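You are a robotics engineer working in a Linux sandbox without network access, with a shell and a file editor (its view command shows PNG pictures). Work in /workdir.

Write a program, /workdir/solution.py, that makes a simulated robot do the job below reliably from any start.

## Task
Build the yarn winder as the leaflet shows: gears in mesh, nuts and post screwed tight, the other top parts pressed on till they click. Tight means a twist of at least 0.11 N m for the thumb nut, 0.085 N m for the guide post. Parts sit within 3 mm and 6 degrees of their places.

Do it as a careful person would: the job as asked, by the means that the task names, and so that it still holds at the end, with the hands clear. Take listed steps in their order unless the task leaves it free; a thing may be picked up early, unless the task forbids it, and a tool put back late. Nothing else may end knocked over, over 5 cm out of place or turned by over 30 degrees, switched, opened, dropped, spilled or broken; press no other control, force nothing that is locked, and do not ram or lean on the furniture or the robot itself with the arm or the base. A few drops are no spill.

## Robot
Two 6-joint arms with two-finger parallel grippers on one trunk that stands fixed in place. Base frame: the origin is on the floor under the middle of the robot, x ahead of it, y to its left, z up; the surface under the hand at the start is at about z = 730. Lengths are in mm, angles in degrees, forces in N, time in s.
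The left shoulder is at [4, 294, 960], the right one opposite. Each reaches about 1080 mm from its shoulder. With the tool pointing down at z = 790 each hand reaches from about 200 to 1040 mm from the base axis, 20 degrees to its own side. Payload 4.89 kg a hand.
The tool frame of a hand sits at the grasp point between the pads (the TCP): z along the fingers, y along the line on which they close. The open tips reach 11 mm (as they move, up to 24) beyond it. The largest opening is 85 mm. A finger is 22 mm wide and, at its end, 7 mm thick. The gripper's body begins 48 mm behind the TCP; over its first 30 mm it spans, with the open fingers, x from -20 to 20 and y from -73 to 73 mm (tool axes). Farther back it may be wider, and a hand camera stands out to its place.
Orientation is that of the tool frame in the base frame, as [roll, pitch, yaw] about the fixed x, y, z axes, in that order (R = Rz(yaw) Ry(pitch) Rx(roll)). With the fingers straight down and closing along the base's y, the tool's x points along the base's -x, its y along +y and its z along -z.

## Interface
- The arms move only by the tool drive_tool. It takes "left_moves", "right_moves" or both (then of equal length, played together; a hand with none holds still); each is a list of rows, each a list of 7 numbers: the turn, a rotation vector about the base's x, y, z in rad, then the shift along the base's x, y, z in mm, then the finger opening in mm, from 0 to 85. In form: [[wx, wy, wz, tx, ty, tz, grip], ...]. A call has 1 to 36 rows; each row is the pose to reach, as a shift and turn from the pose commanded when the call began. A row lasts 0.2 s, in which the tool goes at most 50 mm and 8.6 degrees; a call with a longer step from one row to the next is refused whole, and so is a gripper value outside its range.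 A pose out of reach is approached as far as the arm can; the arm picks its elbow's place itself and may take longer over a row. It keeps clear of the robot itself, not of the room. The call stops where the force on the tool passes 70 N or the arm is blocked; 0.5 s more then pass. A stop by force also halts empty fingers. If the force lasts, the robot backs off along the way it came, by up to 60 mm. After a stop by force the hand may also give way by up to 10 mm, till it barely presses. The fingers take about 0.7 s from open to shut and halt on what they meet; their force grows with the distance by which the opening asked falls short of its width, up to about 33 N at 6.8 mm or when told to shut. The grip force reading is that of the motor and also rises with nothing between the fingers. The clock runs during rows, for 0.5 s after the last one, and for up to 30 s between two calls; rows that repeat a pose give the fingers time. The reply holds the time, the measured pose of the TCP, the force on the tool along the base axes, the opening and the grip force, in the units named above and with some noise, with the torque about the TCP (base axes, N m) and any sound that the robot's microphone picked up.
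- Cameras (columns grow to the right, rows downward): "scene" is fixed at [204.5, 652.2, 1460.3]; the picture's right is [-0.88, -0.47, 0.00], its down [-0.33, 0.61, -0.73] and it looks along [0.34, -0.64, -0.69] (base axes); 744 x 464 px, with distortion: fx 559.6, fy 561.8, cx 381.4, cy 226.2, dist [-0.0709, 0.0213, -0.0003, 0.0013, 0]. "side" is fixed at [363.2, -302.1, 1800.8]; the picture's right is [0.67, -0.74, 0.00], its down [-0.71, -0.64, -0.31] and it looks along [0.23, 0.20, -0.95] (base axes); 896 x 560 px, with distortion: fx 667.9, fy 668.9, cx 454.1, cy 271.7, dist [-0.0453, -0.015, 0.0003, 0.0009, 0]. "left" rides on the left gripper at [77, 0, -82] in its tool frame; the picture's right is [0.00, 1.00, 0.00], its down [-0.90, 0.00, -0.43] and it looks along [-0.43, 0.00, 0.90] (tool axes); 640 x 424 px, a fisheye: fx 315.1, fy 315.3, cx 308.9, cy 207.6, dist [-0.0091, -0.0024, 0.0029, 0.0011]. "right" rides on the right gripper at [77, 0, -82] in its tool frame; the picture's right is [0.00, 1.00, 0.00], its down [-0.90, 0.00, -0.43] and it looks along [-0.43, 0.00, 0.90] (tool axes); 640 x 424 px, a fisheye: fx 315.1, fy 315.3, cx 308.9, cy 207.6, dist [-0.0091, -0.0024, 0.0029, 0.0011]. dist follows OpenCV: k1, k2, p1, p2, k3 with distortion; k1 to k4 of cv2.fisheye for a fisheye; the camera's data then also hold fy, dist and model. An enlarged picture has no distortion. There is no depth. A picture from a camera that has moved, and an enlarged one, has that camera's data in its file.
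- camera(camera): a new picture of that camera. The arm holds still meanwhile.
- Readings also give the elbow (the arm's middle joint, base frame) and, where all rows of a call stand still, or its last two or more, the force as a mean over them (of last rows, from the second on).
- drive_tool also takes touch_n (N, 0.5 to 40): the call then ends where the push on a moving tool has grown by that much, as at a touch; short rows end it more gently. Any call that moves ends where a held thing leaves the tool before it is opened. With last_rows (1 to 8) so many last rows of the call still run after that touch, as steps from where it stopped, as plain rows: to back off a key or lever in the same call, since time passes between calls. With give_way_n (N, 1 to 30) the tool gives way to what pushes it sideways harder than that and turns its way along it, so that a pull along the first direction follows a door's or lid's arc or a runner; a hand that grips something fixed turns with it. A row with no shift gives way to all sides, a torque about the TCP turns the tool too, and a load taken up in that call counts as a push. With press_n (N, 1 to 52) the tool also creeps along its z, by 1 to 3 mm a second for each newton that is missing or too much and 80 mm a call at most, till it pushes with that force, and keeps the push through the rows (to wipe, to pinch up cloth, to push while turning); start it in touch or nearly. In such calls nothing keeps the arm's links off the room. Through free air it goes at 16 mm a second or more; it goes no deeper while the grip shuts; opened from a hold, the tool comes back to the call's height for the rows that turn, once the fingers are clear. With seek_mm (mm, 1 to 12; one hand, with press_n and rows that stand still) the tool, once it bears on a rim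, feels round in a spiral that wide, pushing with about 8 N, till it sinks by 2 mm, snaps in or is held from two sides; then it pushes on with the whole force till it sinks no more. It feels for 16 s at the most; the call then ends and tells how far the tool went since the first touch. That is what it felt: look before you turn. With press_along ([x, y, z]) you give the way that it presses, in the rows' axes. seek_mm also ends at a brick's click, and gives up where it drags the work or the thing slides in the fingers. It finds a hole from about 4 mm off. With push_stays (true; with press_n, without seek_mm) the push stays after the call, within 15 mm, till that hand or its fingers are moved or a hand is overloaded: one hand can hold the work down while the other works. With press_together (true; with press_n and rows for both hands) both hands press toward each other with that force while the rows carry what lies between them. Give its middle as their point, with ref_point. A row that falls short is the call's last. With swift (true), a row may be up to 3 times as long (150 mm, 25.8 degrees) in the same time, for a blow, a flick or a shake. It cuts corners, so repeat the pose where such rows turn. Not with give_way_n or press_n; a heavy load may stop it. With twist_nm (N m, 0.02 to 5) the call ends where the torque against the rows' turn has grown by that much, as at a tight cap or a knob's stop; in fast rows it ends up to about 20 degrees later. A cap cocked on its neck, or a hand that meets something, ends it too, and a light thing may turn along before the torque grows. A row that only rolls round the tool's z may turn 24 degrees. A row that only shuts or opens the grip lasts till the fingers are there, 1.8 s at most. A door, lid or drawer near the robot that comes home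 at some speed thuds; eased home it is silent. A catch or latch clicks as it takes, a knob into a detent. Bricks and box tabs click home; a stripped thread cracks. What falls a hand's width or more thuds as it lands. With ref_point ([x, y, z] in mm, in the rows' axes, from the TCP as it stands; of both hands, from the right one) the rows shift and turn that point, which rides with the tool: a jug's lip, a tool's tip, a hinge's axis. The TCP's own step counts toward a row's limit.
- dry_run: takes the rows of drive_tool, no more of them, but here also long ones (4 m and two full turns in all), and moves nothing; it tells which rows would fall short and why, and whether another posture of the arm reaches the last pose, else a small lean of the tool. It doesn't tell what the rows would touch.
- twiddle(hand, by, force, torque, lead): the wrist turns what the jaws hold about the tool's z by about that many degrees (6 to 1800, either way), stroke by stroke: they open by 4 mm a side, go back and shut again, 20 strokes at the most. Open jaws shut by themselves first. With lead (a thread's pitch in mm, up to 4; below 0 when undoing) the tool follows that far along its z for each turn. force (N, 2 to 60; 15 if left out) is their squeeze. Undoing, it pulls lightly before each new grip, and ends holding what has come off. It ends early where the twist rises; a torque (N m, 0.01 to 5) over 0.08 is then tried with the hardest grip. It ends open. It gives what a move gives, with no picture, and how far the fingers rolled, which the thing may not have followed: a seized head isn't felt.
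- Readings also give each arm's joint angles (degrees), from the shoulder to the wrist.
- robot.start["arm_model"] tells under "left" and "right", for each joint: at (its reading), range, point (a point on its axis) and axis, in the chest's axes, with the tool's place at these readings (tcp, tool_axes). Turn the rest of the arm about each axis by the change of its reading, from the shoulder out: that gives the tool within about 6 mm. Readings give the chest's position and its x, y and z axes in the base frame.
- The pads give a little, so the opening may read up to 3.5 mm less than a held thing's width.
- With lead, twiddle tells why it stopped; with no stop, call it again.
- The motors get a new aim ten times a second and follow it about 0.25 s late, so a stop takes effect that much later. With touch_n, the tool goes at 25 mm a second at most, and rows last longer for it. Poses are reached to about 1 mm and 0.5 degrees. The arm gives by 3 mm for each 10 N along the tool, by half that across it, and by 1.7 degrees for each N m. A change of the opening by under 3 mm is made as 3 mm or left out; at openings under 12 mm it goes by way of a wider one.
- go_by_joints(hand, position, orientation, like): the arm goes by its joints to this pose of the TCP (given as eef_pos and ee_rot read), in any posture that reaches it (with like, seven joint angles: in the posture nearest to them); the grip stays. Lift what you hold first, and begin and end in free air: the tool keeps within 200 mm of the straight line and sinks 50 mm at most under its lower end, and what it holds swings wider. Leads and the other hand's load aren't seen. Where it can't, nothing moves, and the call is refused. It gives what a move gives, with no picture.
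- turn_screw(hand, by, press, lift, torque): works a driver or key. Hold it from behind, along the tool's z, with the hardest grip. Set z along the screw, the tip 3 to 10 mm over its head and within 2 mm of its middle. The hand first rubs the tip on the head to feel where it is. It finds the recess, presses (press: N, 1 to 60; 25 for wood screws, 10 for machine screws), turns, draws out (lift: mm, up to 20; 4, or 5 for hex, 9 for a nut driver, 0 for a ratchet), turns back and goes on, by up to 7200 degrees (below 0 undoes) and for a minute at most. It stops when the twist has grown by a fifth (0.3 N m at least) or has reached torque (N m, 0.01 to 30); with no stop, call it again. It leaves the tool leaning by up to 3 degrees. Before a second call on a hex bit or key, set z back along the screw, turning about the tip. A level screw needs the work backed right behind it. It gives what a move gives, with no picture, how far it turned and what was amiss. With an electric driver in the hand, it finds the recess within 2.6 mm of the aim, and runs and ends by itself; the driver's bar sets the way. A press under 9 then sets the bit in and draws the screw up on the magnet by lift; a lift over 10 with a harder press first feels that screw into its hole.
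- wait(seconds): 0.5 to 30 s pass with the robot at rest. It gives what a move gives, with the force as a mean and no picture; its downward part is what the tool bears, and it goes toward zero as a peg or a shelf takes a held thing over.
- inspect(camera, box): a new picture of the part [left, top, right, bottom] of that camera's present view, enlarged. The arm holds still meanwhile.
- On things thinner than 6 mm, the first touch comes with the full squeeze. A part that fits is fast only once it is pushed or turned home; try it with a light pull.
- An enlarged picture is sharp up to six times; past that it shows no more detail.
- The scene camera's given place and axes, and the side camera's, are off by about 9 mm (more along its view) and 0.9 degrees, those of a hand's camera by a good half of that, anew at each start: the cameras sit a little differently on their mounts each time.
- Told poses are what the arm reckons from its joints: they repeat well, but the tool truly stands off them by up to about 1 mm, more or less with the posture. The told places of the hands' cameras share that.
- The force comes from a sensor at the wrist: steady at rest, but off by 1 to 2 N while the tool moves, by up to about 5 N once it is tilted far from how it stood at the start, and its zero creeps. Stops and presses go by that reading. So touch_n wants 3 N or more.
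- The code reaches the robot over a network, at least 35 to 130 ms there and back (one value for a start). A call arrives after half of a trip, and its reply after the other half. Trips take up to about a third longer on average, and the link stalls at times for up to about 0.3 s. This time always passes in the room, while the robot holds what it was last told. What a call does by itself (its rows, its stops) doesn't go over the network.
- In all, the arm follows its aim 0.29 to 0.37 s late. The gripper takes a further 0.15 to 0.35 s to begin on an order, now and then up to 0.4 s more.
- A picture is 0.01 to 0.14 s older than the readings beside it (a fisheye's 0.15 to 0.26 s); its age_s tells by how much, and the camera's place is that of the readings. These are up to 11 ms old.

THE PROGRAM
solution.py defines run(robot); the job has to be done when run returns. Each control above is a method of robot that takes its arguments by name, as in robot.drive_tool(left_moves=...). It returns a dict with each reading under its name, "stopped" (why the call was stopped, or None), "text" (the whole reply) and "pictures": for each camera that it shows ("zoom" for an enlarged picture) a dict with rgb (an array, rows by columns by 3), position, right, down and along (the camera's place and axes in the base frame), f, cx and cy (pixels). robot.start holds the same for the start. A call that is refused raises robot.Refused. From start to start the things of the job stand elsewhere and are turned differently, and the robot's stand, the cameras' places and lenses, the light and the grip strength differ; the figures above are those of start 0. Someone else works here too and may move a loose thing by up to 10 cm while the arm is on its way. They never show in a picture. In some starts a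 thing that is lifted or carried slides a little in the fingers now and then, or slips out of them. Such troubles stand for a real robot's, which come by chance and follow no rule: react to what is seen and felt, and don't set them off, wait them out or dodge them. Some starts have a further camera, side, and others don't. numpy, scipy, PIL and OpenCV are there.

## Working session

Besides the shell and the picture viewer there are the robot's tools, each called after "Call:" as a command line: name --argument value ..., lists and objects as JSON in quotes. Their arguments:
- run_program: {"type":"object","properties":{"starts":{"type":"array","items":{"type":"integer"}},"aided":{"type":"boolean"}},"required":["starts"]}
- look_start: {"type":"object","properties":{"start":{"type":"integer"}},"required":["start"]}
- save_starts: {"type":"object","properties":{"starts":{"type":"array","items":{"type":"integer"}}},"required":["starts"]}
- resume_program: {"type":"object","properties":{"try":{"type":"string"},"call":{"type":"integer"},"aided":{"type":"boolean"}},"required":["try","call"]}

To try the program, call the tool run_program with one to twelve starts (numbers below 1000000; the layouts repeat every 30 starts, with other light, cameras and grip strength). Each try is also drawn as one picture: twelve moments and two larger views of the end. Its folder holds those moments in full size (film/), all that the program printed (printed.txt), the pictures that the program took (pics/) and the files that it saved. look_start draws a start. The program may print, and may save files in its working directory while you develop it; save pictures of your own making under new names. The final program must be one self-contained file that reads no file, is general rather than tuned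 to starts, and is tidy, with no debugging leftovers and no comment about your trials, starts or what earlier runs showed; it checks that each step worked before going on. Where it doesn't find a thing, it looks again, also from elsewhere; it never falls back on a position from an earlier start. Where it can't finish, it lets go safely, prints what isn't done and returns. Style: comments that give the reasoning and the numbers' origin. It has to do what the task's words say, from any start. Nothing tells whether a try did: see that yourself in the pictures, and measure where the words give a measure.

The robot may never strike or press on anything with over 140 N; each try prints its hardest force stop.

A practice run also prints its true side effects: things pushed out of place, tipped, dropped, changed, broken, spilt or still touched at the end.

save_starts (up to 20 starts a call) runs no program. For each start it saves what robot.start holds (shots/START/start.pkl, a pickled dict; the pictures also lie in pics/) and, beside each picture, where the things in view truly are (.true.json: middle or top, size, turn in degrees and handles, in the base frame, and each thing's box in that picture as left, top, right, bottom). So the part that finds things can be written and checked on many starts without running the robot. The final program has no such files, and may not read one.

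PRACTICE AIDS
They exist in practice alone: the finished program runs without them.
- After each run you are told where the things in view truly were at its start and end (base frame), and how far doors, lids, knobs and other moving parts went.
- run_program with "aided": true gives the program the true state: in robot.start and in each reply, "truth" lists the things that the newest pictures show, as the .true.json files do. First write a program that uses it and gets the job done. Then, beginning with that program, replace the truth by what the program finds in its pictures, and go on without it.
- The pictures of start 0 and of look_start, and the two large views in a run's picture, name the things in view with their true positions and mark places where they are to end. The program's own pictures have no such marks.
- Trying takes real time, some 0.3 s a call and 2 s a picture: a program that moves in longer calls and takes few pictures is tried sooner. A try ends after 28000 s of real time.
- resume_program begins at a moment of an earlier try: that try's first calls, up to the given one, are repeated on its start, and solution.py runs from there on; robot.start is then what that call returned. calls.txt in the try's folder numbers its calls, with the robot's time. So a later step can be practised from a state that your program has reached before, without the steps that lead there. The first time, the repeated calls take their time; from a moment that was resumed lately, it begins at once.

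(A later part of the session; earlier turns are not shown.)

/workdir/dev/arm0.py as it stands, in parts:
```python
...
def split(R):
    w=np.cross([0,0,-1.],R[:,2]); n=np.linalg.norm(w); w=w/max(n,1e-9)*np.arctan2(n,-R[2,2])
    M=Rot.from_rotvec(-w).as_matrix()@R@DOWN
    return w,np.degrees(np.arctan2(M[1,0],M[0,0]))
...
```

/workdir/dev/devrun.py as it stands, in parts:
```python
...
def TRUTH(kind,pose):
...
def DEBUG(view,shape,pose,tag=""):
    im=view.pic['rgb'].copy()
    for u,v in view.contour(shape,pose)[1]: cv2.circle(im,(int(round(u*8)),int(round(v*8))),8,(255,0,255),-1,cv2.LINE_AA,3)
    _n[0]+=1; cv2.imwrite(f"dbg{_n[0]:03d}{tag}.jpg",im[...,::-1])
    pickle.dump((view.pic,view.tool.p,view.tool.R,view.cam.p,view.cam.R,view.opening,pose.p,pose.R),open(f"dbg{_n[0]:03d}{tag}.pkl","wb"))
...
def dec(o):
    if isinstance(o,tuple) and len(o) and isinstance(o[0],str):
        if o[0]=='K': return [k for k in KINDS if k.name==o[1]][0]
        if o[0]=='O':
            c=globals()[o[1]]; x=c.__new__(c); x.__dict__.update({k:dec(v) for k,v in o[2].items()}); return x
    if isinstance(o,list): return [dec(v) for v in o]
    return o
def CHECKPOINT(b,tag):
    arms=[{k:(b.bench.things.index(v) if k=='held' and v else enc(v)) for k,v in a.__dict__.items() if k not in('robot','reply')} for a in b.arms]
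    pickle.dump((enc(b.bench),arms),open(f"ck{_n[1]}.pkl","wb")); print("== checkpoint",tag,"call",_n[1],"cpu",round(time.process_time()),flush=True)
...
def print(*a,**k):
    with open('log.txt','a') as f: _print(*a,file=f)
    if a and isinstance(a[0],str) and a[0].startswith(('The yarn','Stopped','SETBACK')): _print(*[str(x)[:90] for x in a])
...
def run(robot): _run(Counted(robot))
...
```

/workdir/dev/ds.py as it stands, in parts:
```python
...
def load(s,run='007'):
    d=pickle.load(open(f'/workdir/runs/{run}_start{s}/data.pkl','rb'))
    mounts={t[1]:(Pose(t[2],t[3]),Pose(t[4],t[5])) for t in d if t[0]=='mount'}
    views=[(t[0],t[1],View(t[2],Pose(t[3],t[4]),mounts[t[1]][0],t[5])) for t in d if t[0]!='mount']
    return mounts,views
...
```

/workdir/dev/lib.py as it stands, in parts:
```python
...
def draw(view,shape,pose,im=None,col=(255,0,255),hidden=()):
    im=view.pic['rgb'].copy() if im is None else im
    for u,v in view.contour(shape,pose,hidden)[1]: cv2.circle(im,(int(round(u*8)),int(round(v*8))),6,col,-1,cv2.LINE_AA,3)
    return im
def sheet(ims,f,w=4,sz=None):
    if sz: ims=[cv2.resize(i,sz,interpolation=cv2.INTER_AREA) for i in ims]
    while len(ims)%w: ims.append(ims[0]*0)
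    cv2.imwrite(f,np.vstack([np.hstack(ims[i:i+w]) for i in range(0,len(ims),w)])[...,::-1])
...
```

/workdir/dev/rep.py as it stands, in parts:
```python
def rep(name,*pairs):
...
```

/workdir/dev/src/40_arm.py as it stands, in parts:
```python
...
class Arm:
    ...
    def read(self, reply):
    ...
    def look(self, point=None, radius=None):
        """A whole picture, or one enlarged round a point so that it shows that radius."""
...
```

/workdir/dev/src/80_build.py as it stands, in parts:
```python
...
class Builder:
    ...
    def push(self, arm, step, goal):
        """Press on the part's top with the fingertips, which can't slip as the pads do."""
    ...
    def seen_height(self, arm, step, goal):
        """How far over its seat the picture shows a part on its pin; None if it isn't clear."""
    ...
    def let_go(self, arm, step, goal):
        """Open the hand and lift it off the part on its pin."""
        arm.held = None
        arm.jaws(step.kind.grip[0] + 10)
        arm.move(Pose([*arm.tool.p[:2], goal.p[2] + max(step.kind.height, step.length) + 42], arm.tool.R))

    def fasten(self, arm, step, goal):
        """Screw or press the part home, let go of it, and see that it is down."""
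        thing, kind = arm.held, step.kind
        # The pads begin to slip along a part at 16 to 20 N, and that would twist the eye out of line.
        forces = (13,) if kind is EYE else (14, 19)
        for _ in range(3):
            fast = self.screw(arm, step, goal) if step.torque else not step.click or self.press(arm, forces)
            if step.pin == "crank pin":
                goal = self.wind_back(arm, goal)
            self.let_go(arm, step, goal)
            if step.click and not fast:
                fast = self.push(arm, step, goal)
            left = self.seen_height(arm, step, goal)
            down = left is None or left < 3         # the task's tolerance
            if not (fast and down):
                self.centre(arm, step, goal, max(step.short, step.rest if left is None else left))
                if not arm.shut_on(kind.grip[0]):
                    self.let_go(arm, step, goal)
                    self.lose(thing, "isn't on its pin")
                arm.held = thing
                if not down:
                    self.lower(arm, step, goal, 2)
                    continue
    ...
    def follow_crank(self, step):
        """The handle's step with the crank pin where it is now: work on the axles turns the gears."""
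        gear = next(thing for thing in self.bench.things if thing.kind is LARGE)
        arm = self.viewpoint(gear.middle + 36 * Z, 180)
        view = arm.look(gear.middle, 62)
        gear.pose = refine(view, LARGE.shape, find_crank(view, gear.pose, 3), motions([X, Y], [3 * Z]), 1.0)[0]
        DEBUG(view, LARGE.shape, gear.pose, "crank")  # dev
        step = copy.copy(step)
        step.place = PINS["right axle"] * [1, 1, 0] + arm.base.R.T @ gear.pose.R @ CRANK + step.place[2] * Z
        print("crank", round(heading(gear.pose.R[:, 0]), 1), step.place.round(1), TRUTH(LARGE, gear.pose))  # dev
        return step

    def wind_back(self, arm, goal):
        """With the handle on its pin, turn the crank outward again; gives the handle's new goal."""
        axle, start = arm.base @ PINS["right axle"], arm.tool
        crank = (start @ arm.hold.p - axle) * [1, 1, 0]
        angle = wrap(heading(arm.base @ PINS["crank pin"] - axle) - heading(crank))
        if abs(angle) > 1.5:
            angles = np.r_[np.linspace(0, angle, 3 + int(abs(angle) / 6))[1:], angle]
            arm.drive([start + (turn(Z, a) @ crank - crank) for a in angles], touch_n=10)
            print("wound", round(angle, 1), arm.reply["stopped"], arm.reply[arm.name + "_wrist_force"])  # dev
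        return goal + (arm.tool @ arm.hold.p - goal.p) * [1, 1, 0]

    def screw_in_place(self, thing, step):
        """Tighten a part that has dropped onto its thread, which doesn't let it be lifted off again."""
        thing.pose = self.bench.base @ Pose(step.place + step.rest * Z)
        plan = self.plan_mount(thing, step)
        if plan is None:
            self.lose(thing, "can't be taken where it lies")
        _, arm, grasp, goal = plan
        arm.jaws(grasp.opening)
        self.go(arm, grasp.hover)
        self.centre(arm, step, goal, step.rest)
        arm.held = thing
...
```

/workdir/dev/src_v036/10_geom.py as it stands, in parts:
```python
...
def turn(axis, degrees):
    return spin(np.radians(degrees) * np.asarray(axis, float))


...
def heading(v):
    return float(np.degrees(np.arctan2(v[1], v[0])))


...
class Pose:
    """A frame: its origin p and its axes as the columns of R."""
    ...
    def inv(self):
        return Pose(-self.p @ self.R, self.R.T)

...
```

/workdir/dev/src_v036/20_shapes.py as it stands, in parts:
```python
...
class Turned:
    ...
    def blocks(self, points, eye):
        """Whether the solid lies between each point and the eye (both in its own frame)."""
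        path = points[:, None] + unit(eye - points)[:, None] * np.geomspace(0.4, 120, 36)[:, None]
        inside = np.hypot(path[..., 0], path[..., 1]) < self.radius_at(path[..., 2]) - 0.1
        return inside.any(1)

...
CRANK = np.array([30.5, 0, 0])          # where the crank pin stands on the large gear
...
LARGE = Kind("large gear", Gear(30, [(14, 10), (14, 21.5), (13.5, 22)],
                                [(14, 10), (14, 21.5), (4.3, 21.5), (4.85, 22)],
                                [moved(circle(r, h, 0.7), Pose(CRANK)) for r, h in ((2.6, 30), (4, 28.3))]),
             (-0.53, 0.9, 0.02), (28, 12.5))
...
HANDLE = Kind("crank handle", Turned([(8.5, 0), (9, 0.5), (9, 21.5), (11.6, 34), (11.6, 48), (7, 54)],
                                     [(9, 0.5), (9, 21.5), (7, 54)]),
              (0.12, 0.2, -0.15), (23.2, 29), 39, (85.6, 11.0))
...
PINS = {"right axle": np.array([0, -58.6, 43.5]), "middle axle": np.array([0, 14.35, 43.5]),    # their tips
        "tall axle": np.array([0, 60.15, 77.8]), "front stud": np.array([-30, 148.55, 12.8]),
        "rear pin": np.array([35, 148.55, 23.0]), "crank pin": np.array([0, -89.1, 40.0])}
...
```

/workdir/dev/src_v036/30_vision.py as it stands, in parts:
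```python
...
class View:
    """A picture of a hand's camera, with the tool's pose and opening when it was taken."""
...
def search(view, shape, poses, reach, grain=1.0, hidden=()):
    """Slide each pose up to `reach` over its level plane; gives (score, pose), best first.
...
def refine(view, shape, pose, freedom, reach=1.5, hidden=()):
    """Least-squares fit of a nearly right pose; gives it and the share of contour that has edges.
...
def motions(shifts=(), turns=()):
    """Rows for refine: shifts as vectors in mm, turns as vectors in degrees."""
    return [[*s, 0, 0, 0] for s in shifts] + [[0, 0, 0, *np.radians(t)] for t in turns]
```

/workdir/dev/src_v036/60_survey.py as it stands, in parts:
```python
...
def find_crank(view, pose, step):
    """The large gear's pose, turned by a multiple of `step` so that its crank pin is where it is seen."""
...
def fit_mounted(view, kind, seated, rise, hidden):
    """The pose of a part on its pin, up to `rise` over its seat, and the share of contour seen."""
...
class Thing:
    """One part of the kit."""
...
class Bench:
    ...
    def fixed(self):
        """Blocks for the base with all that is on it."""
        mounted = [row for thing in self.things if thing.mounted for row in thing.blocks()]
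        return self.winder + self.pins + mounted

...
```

```bash
cd /workdir; cat dev/lib.py; cat dev/ckview.py; sed -n 300,345p dev/src/60_survey.py; grep -n "def rolled" -A6 dev/src/*.py; grep -n "def column" -A8 dev/src/*.py; grep -n "def behind" -A22 dev/src/*.py
```

```text
import glob,pickle,sys,json
for _f in sorted(glob.glob('/workdir/dev/src/[0-8]*.py')): exec(compile(open(_f).read(),_f,'exec'))
def tool_of(pic,p):
    u,s,v=np.linalg.svd(np.stack([pic['right'],pic['down'],pic['along']],1))
    return Pose(p,u@v@CAMERA.R.T)
def draw(view,shape,pose,im=None,col=(255,0,255),hidden=()):
    im=view.pic['rgb'].copy() if im is None else im
    for u,v in view.contour(shape,pose,hidden)[1]: cv2.circle(im,(int(round(u*8)),int(round(v*8))),6,col,-1,cv2.LINE_AA,3)
    return im
def sheet(ims,f,w=4,sz=None):
    if sz: ims=[cv2.resize(i,sz,interpolation=cv2.INTER_AREA) for i in ims]
    while len(ims)%w: ims.append(ims[0]*0)
    cv2.imwrite(f,np.vstack([np.hstack(ims[i:i+w]) for i in range(0,len(ims),w)])[...,::-1])
def dbg(run,n):
    f=glob.glob(f'/workdir/runs/{run}/dbg{n:03d}*.pkl')[0]
    pic,tp,tR,cp,cR,op,p,R=pickle.load(open(f,'rb'))
    tool=Pose(tp,tR); return View(pic,tool,tool.inv()@Pose(cp,cR),op),Pose(p,R)
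import sys
__name__='x'
exec(open('/workdir/dev/ds.py').read())
exec(open('/workdir/dev/devrun.py').read().split('def CHECKPOINT')[0])
bench,arms=pickle.load(open(f'/workdir/runs/{sys.argv[1]}/ck{sys.argv[2]}.pkl','rb')); b=dec(bench)
im=plan_view(b,0.6); cv2.imwrite('/tmp/o.png',im[...,::-1])
print(b.row,b.limits,[ (r[:3].round().tolist(),(2*r[12:15]).round().tolist()) for r in b.strangers if np.linalg.norm(r[:2]-b.base.p[:2])<480])
    @property
    def middle(self):
        return self.pose @ self.kind.shape.middle

    @property
    def upright(self):
        return self.pose.axis[2] > 0.9

    @property
    def lying(self):
        return self.kind.lies(self.pose)

    def balls(self):
        points = self.pose @ self.kind.surface
        return np.c_[points, np.zeros(len(points))]

    def blocks(self):
        blocks = [column(self.pose, *cylinder) for cylinder in self.kind.bulk]
        if self.kind is LARGE:
            blocks.append(column(self.pose @ Pose(CRANK), 4, 10, 30))
        return blocks


KIT_REACH = 470     # the kit lies about this near its base; other kits farther off have like parts


class Bench:
    """What is known of the table and the things on it."""

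    def __init__(self, base, leaflet, right, near):
        self.base, self.table = base, base.p[2] - BASE_THICK
        self.things, self.strangers = [], []
        self.neighbours = []        # strangers that lay beyond the kit's reach from the first
        self.winder = [block(base, [*BASE_LOW, -BASE_THICK], [*BASE_HIGH, 0])]
        self.pins = [column(base @ Pose(tip * [1, 1, 0]), 4, 0, tip[2])
                     for name, tip in PINS.items() if name != "crank pin"]
        # The leaflet's stand is loose, so it gets 6 mm more all round for the error of its fit.
        wide = BOARD_WIDE / 2 + 6
        self.row = (base.inv() @ leaflet.p)[0]
        rear = self.row + FOOT_DEEP + 10
        self.room = [block(leaflet @ BOARD, [-6, -wide, -6], [40, wide, BOARD_LONG + 6]),
                     block(leaflet, [0, -wide, 0], [FOOT_DEEP + 6, wide, 8]),
                     block(leaflet, [130, -wide, 0], [FOOT_DEEP + 6, wide, 230]),
                     # Beyond the table's right edge and behind the leaflet there may be walls.
                     block(base, [-2000, -2000, -800], [2000, -right, 2000]),
                     block(base, [rear, -2000, -800], [2000, 2000, 2000])]
dev/src/60_survey.py:80:def rolled(pose, span, count):
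dev/src/60_survey.py-81-    """So many poses, turned about this one's axis by up to half the span either way."""
dev/src/60_survey.py-82-    return [pose @ Pose([0, 0, 0], turn(Z, a)) for a in (np.arange(count) - count // 2) * span / count]
dev/src/60_survey.py-83-
dev/src/60_survey.py-84-
dev/src/60_survey.py-85-def centred(kind, middle, R):
dev/src/60_survey.py-86-    return Pose(middle - R @ kind.shape.middle, R)
dev/src/10_geom.py:96:def column(pose, radius, low, high):
dev/src/10_geom.py-97-    return block(pose, [-radius, -radius, low], [radius, radius, high], radius)
dev/src/10_geom.py-98-
dev/src/10_geom.py-99-
dev/src/10_geom.py-100-def behind(points, eye, blocks, margin):
dev/src/10_geom.py-101-    """Which points the blocks, grown by the margin, hide from the eye."""
dev/src/10_geom.py-102-    hidden = np.zeros(points.shape[:-1], bool)
dev/src/10_geom.py-103-    for row in blocks:
dev/src/10_geom.py-104-        R, half = row[3:12].reshape(3, 3), row[12:15] + margin
dev/src/10_geom.py:100:def behind(points, eye, blocks, margin):
dev/src/10_geom.py-101-    """Which points the blocks, grown by the margin, hide from the eye."""
dev/src/10_geom.py-102-    hidden = np.zeros(points.shape[:-1], bool)
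dev/src/10_geom.py-103-    for row in blocks:
dev/src/10_geom.py-104-        R, half = row[3:12].reshape(3, 3), row[12:15] + margin
dev/src/10_geom.py-105-        start, ray = (eye - row[:3]) @ R, (points - eye) @ R + 1e-9
dev/src/10_geom.py-106-        a, b = (-half - start) / ray, (half - start) / ray
dev/src/10_geom.py-107-        enter, leave = np.minimum(a, b).max(-1), np.maximum(a, b).min(-1)
dev/src/10_geom.py-108-        hidden |= (enter < leave) & (enter < 1) & (leave > 0)
dev/src/10_geom.py-109-    return hidden
dev/src/10_geom.py-110-
dev/src/10_geom.py-111-
```

```bash
cd /workdir; cat > dev/handle_eval.py <<'E'
import sys,re
exec(open('/workdir/dev/lib.py').read())
exec(open('/workdir/dev/devrun.py').read().split('def CHECKPOINT')[0])
from multiprocessing import Pool
def one(run):
    L=open(f'{run}/log.txt').read().split('\n')
    idx=[i for i,l in enumerate(L) if l.startswith('seen crank handle')]
    if not idx: return None
    cks=sorted(glob.glob(f'{run}/ck*.pkl'),key=lambda f:int(re.search(r'ck(\d+)',f)[1]))
    bench,arms=pickle.load(open(cks[-1],'rb')); b=dec(bench)
    name=[l for l in L[:idx[-1]] if l.startswith('put on crank')][-1].split('pin ')[1].split()[0]
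    a=[a for a in arms if a['name']==name][0]; base=dec(a['base'])
    f=sorted(glob.glob(f'{run}/dbg*seen.pkl'))[-1]
    pic,tp,tR,cp,cR,op,p,R=pickle.load(open(f,'rb')); tool=Pose(tp,tR); view=View(pic,tool,tool.inv()@Pose(cp,cR),op); pose=Pose(p,R)
    b.things=[t for t in b.things if t.kind is not HANDLE]
    axle=PINS['right axle']*[1,1,0]
    local=base.inv()@pose.p-axle
    hand=heading(local)
    gear0=base@Pose(axle+10*Z,turn(Z,hand))
    hid=[r for t in b.things if t.kind is not LARGE for r in t.blocks()]+Thing(HANDLE,Pose(gear0@(CRANK+10*Z))).blocks()
    g,s=fit_mounted(view,LARGE,gear0,1,hid)
    yaw=heading((base.inv()@g).R[:,0])
    goal=Pose(base@(axle+20*Z+turn(Z,yaw)@CRANK),pose.R)
    fx=b.fixed()
    h,s2=fit_mounted(view,HANDLE,goal,16,fx)
    im=draw(view,LARGE.shape,g,hidden=hid); im=draw(view,HANDLE.shape,h,im,(0,255,255))
    return f"{run[-11:]} {name:5s} hand yaw {hand:.1f} r {np.hypot(*local[:2]):.1f} z {local[2]-20:.1f} | gear {yaw:.1f} sup {s:.2f} dz {(g.p-gear0.p)[2]:.1f} | handle z {(h.p-goal.p)[2]:.2f} sup {s2:.2f} | {L[idx[-1]].split('T:')[1][:18]}",im
runs=sorted(r for r in glob.glob('/workdir/runs/0[23][0-9]_start*') if r[14:17] in('028','035') )
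if len(sys.argv)>1: runs=sorted(glob.glob('/workdir/runs/'+sys.argv[1]))
with Pool(4) as P: out=[o for o in P.map(one,runs) if o]
for t,_ in out: sys.stdout.write(t+'\n')
sheet([im for _,im in out][:20],'/tmp/o.png',5,(360,360))
E
python3 dev/handle_eval.py
```

```text
028_start33 right hand yaw -88.5 r 31.8 z 3.0 | gear -88.4 sup 0.61 dz 0.5 | handle z -0.47 sup 0.77 | [ 0.3  1.7 -2.3] t
028_start34 right hand yaw -89.3 r 31.4 z 1.4 | gear -89.1 sup 0.44 dz 0.2 | handle z -0.56 sup 0.70 | [-0.1  0.9 -0.7] t
028_start36 right hand yaw -88.6 r 31.0 z 1.6 | gear -89.2 sup 0.70 dz 1.0 | handle z 0.56 sup 0.64 | [-0.7  0.7 -1.5] t
028_start37 right hand yaw -88.6 r 31.4 z 0.7 | gear -89.8 sup 0.61 dz 0.5 | handle z -0.33 sup 0.50 | [0.5 1.2 0.5] tilt
028_start38 right hand yaw -88.2 r 30.9 z 1.2 | gear -88.5 sup 0.67 dz 0.9 | handle z 0.16 sup 0.66 | [ 0.2  0.4 -0.9] t
028_start43 right hand yaw -88.3 r 32.0 z 2.9 | gear -88.5 sup 0.47 dz 0.2 | handle z -0.58 sup 0.68 | [-0.3  2.1 -2.2] t
028_start44 right hand yaw -89.7 r 31.4 z 1.6 | gear -89.3 sup 0.50 dz 0.4 | handle z -0.48 sup 0.76 | [-0.4  0.8 -1.5] t
028_start46 right hand yaw -88.5 r 31.3 z 1.5 | gear -89.7 sup 0.62 dz 1.0 | handle z 0.22 sup 0.70 | [-0.1  0.6 -0.8] t
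028_start47 right hand yaw -88.9 r 31.7 z 1.4 | gear -89.8 sup 0.33 dz 0.1 | handle z -1.20 sup 0.47 | [-0.1 -0.1 -2.8] t
028_start48 right hand yaw -89.6 r 31.7 z 2.8 | gear -89.6 sup 0.63 dz 0.6 | handle z -0.57 sup 0.75 | [-0.5  0.6 -2.3] t
028_start71 right hand yaw -88.6 r 31.5 z 2.0 | gear -88.8 sup 0.53 dz 0.4 | handle z -0.31 sup 0.57 | [ 0.6  0.9 -1.9] t
028_start78 right hand yaw -88.5 r 32.4 z 2.3 | gear -89.7 sup 0.58 dz 0.2 | handle z -0.74 sup 0.71 | [-0.6  1.5 -1.2] t
035_start60 right hand yaw -89.1 r 31.1 z 0.7 | gear -89.4 sup 0.55 dz 0.5 | handle z -0.28 sup 0.68 | [ 0.3  0.7 -0.4] t
035_start61 right hand yaw -89.3 r 30.9 z 0.2 | gear -88.6 sup 0.35 dz 0.3 | handle z -0.52 sup 0.72 | [1.2 0.5 1.1] tilt
035_start62 right hand yaw -88.3 r 31.3 z 1.2 | gear -88.6 sup 0.39 dz 0.2 | handle z -0.58 sup 0.56 | [-0.   0.8 -1. ] t
035_start63 right hand yaw -88.6 r 31.7 z 1.4 | gear -90.4 sup 0.48 dz 0.3 | handle z -0.57 sup 0.56 | [ 0.5  0.8 -0.8] t
035_start64 right hand yaw -90.1 r 32.0 z 2.6 | gear -89.8 sup 0.52 dz -0.1 | handle z -1.12 sup 0.59 | [-1.1  1.6 -2.2] t
035_start65 right hand yaw -89.7 r 31.0 z 1.3 | gear -89.5 sup 0.56 dz 0.7 | handle z -0.15 sup 0.70 | [0.5 0.6 0.6] tilt
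035_start66 right hand yaw -89.3 r 31.4 z 1.0 | gear -89.4 sup 0.47 dz 0.5 | handle z -0.54 sup 0.69 | [-0.1  0.3 -0.2] t
035_start67 right hand yaw -89.4 r 31.5 z 1.3 | gear -89.4 sup 0.44 dz -0.0 | handle z -0.96 sup 0.63 | [-0.3  0.7 -0.2] t
035_start68 right hand yaw -89.3 r 31.4 z 1.2 | gear -89.1 sup 0.43 dz 0.2 | handle z -0.85 sup 0.58 | [ 0.1  0.7 -0.2] t
035_start69 right hand yaw -89.6 r 30.9 z 0.3 | gear -89.3 sup 0.57 dz 0.5 | handle z -0.46 sup 0.77 | [-0.5  0.3 -0.3] t
035_start70 right hand yaw -89.2 r 31.1 z 0.5 | gear -89.2 sup 0.48 dz 0.3 | handle z -0.64 sup 0.57 | [-0.1  0.2  0.2] t
035_start72 right hand yaw -89.6 r 31.4 z 1.9 | gear -89.4 sup 0.54 dz 0.5 | handle z -0.39 sup 0.75 | [-0.1  0.1 -0.4] t
```

View /tmp/o.png

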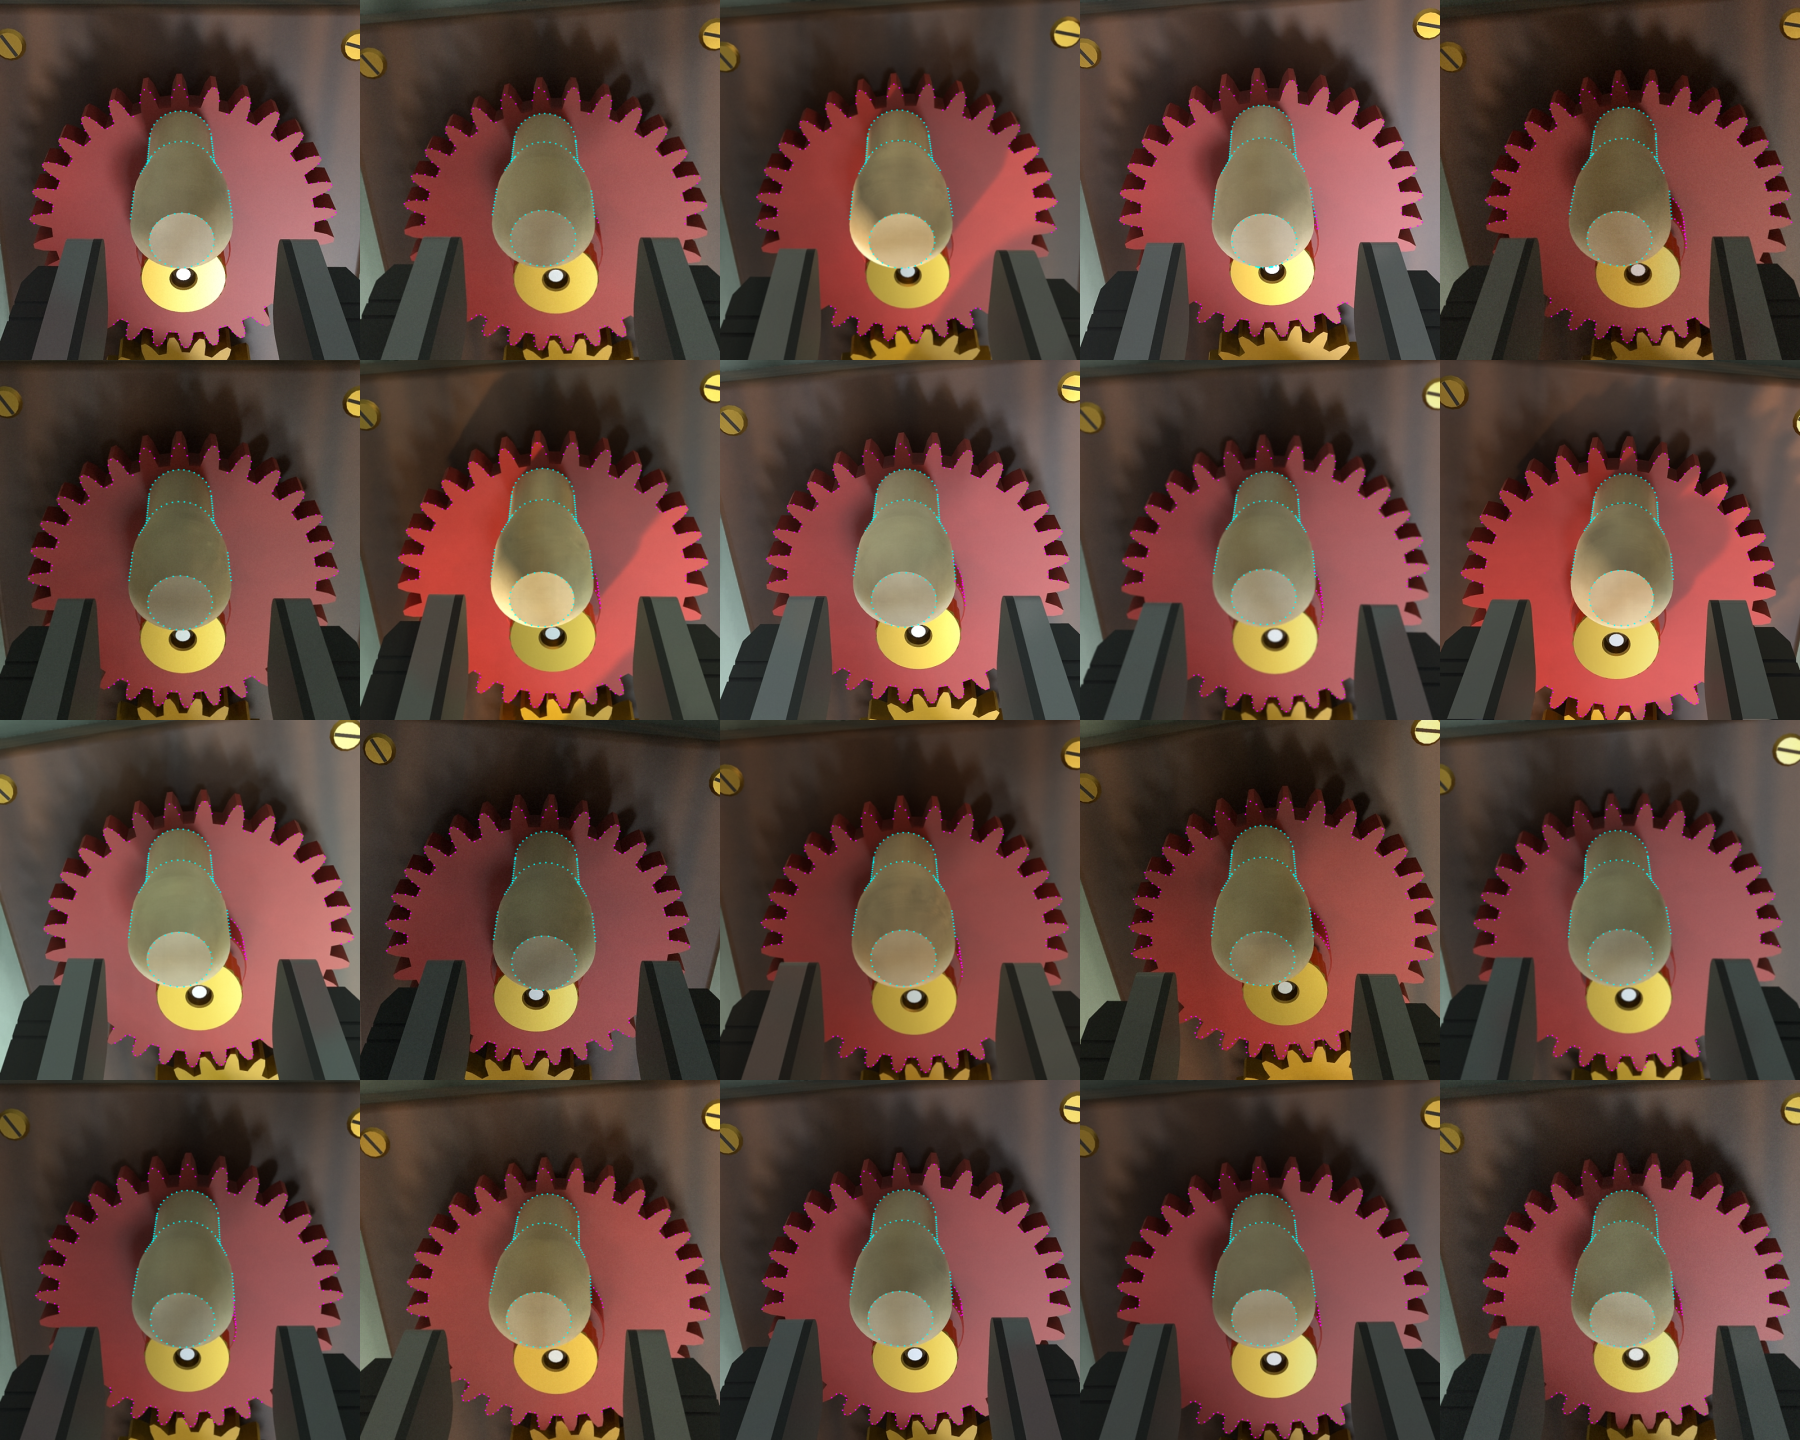

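```bash
cd /workdir; cat dev/rep.py; python3 - <<'E'
exec(open('/workdir/dev/rep.py').read())
rep('80_build.py',
'''            if step.pin == "crank pin":
                goal = self.wind_back(arm, goal)
            self.let_go(arm, step, goal)
            if step.click and not fast:
                fast = self.push(arm, step, goal)
            left = self.seen_height(arm, step, goal)
            down = left is None or left < 3         # the task's tolerance
''',
'''            if kind is HANDLE:
                goal = self.wind_back(arm, goal)
            self.let_go(arm, step, goal)
            if step.click and not fast:
                fast = self.push(arm, step, goal)
            if kind is HANDLE:
                goal = self.seen_crank(arm, goal)
            left = self.seen_height(arm, step, goal)
            # The task allows 3 mm, which along the crank's circle are 5.6 degrees.
            astray = np.linalg.norm((goal.p - arm.base @ PINS[step.pin])[:2])
            down = (left is None or left < 3) and astray < 2
''',
'''        gear.pose = refine(view, LARGE.shape, find_crank(view, gear.pose, 3), motions([X, Y], [3 * Z]), 1.0)[0]
''',
'''        gear.pose = fit_mounted(view, LARGE, find_crank(view, gear.pose, 3), 1, [])[0]
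''',
'''        return goal + (arm.tool @ arm.hold.p - goal.p) * [1, 1, 0]
''',
'''        return goal + (arm.tool @ arm.hold.p - goal.p) * [1, 1, 0]

    def seen_crank(self, arm, goal):
        """The handle's goal as the large gear's teeth show it; the arm gives, and so reckons it 2 mm off."""
        axle = arm.base @ (PINS["right axle"] * [1, 1, 0] + 10 * Z)
        gear = Pose(axle, turn(Z, heading(goal.p - axle)))
        view = arm.look(axle + 10 * Z, 62)
        gear = fit_mounted(view, LARGE, gear, 1, Thing(HANDLE, goal).blocks())[0]
        print("teeth", round(heading((arm.base.inv() @ gear).R[:, 0]), 1), TRUTH(LARGE, gear))  # dev
        DEBUG(view, LARGE.shape, gear, "teeth")  # dev
        return goal + (axle + gear.R @ CRANK - goal.p) * [1, 1, 0]
''')
E
cat > /tmp/ce.py <<'E'
import sys,re
exec(open('/workdir/dev/lib.py').read())
exec(open('/workdir/dev/devrun.py').read().split('def CHECKPOINT')[0])
from multiprocessing import Pool
def one(f):
    pic,tp,tR,cp,cR,op,p,R=pickle.load(open(f,'rb')); tool=Pose(tp,tR); view=View(pic,tool,tool.inv()@Pose(cp,cR),op); pose=Pose(p,R)
    run=f.rsplit('/',1)[0]
    cks=sorted(glob.glob(f'{run}/ck*.pkl'),key=lambda f:int(re.search(r'ck(\d+)',f)[1]))
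    bench,arms=pickle.load(open(cks[-4],'rb')); b=dec(bench)
    g0=[t for t in b.things if t.kind is LARGE and t.mounted]
    if not g0: return f+' none'
    g0=g0[0].pose
    out=[]
    for a in (0,-10,13.5):
        c=find_crank(view,g0@Pose([0,0,0],turn(Z,a)),3)
        g,s=fit_mounted(view,LARGE,c,1,[])
        out.append(f"{heading(c.R[:,0]):.1f}->{heading(g.R[:,0]):.1f} ({s:.2f}, dz {(g.p-g0.p)[2]:.1f})")
    return f"{f[14:]} old {heading(R[:,0]):.1f} | "+' | '.join(out)
fs=sorted(glob.glob('/workdir/runs/028_start*/dbg*crank.pkl')+glob.glob('/workdir/runs/035_start*/dbg*crank.pkl'))
with Pool(4) as P: sys.stdout.write('\n'.join(P.map(one,fs))+'\n')
E
python3 /tmp/ce.py
```

```text
def rep(name,*pairs):
    p='/workdir/dev/src/'+name
    s=open(p).read()
    for a,b in zip(pairs[::2],pairs[1::2]):
        if isinstance(a,tuple):
            i=s.index(a[0]); j=s.index(a[1],i) if a[1] else len(s); s=s[:i]+b+s[j:]
        else:
            assert a in s,('missing',a); assert s.count(a)==1,('many',a); s=s.replace(a,b)
    open(p,'w').write(s)
028_start33/dbg066crank.pkl old -90.2 | -90.2->-90.2 (0.70, dz 1.6) | -91.2->-90.2 (0.70, dz 1.6) | -88.7->-90.2 (0.70, dz 1.6)
028_start34/dbg059crank.pkl old -89.9 | -90.1->-89.9 (0.37, dz 0.2) | -91.1->-89.9 (0.37, dz 0.2) | -88.6->-89.9 (0.37, dz 0.2)
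028_start36/dbg064crank.pkl old -90.4 | -90.2->-90.3 (0.64, dz 1.9) | -91.2->-90.3 (0.64, dz 1.9) | -88.7->-90.3 (0.64, dz 1.9)
028_start37/dbg053crank.pkl old -90.0 | -90.3->-90.1 (0.41, dz 0.8) | -91.3->-90.1 (0.40, dz 0.7) | -88.8->-90.1 (0.40, dz 0.7)
028_start38/dbg066crank.pkl old -89.8 | -89.9->-89.8 (0.58, dz 1.6) | -90.9->-89.8 (0.58, dz 1.6) | -88.4->-89.8 (0.58, dz 1.5)
028_start43/dbg067crank.pkl old -93.9 | -93.0->-90.3 (0.30, dz -0.4) | -91.0->-90.2 (0.30, dz -0.4) | -91.5->-90.3 (0.30, dz -0.3)
028_start44/dbg064crank.pkl old -90.3 | -90.2->-90.3 (0.60, dz 1.7) | -91.2->-90.3 (0.60, dz 1.7) | -91.7->-90.3 (0.60, dz 1.7)
028_start46/dbg057crank.pkl old -90.0 | -90.2->-89.9 (0.65, dz 1.8) | -88.2->-89.9 (0.65, dz 1.8) | -88.7->-89.9 (0.65, dz 1.8)
028_start47/dbg074crank.pkl old -90.1 | -90.0->-90.0 (0.50, dz 2.0) | -88.0->-90.0 (0.50, dz 2.0) | -88.5->-90.0 (0.50, dz 2.0)
028_start48/dbg062crank.pkl old -90.3 | -90.1->-90.3 (0.67, dz 1.8) | -91.1->-90.3 (0.67, dz 1.8) | -91.6->-90.3 (0.67, dz 1.8)
028_start71/dbg066crank.pkl old -90.3 | -90.2->-90.3 (0.67, dz 1.7) | -91.2->-90.3 (0.67, dz 1.7) | -91.7->-90.3 (0.67, dz 1.7)
028_start78/dbg066crank.pkl old -90.0 | -90.0->-90.0 (0.61, dz 1.4) | -91.0->-90.0 (0.61, dz 1.4) | -88.5->-90.0 (0.60, dz 1.4)
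035_start60/dbg066crank.pkl old -90.3 | -90.2->-90.2 (0.62, dz 2.0) | -88.2->-90.2 (0.61, dz 2.0) | -88.7->-90.2 (0.61, dz 2.0)
035_start61/dbg070crank.pkl old -89.9 | -90.1->-90.3 (0.35, dz -0.5) | -91.1->-90.3 (0.35, dz -0.5) | -91.6->-90.3 (0.35, dz -0.5)
035_start62/dbg057crank.pkl old -90.3 | -90.0->-90.1 (0.56, dz 1.8) | -91.0->-90.1 (0.55, dz 1.8) | -91.5->-90.1 (0.55, dz 1.8)
035_start63/dbg067crank.pkl old -90.0 | -90.0->-90.0 (0.62, dz 2.2) | -88.0->-90.0 (0.62, dz 2.2) | -88.5->-90.0 (0.62, dz 2.2)
035_start64/dbg059crank.pkl old -89.9 | -89.9->-89.9 (0.58, dz 1.1) | -90.9->-89.9 (0.58, dz 1.1) | -91.4->-89.9 (0.58, dz 1.1)
035_start65/dbg064crank.pkl old -90.0 | -90.0->-89.9 (0.62, dz 2.2) | -91.0->-89.9 (0.62, dz 2.2) | -91.5->-89.9 (0.62, dz 2.2)
035_start66/dbg075crank.pkl old -89.7 | -89.9->-89.6 (0.68, dz 2.2) | -90.9->-89.6 (0.68, dz 2.2) | -88.4->-89.6 (0.68, dz 2.2)
035_start67/dbg053crank.pkl old -90.1 | -90.0->-90.0 (0.36, dz 1.1) | -91.0->-90.0 (0.36, dz 1.1) | -91.5->-90.0 (0.36, dz 1.1)
035_start68/dbg064crank.pkl old -89.8 | -89.9->-89.8 (0.57, dz 1.6) | -90.9->-89.8 (0.58, dz 1.6) | -91.4->-89.8 (0.58, dz 1.6)
035_start69/dbg066crank.pkl old -89.9 | -89.9->-90.0 (0.34, dz 0.6) | -90.9->-90.0 (0.34, dz 0.6) | -91.4->-90.0 (0.33, dz 0.6)
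035_start70/dbg064crank.pkl old -89.9 | -90.1->-89.8 (0.37, dz 0.7) | -88.1->-89.8 (0.38, dz 0.7) | -88.6->-89.8 (0.38, dz 0.7)
035_start72/dbg059crank.pkl old -89.3 | -90.0->-89.3 (0.64, dz 1.5) | -91.0->-89.3 (0.64, dz 1.5) | -88.5->-89.3 (0.64, dz 1.5)
035_start72/dbg063crank.pkl old -89.4 | -90.0->-89.3 (0.69, dz 1.9) | -91.0->-89.3 (0.69, dz 1.9) | -88.5->-89.3 (0.69, dz 1.9)
035_start72/dbg067crank.pkl old -89.4 | -90.0->-89.7 (0.33, dz -0.0) | -91.0->-89.7 (0.32, dz -0.0) | -91.5->-89.7 (0.32, dz -0.0)
035_start72/dbg071crank.pkl old -89.4 | -90.0->-89.4 (0.65, dz 1.7) | -91.0->-89.4 (0.65, dz 1.7) | -88.5->-89.4 (0.65, dz 1.7)
035_start72/dbg075crank.pkl old -89.4 | -90.0->-89.3 (0.68, dz 1.8) | -91.0->-89.3 (0.68, dz 1.8) | -88.5->-89.3 (0.68, dz 1.8)
035_start72/dbg079crank.pkl old -89.4 | -90.0->-89.3 (0.64, dz 1.5) | -91.0->-89.3 (0.64, dz 1.5) | -91.5->-89.3 (0.64, dz 1.5)
035_start72/dbg083crank.pkl old -89.4 | -90.0->-89.3 (0.63, dz 1.5) | -91.0->-89.3 (0.63, dz 1.5) | -91.5->-89.3 (0.63, dz 1.6)
035_start72/dbg087crank.pkl old -89.4 | -90.0->-89.3 (0.65, dz 1.9) | -88.0->-89.3 (0.65, dz 1.9) | -88.5->-89.3 (0.65, dz 1.9)
035_start72/dbg091crank.pkl old -89.4 | -90.0->-89.8 (0.36, dz -0.3) | -91.0->-89.8 (0.36, dz -0.3) | -91.5->-89.8 (0.36, dz -0.3)
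```

```bash
cd /workdir; python3 - <<'E'
exec(open('/workdir/dev/rep.py').read())
rep('80_build.py',
'''        gear.pose = fit_mounted(view, LARGE, find_crank(view, gear.pose, 3), 1, [])[0]
''',
'''        gear.pose = Pose(gear.pose.p, fit_mounted(view, LARGE, find_crank(view, gear.pose, 3), 1, [])[0].R)
''')
E
dev/build.sh dev/devrun.py
```

```text
(no output)
```

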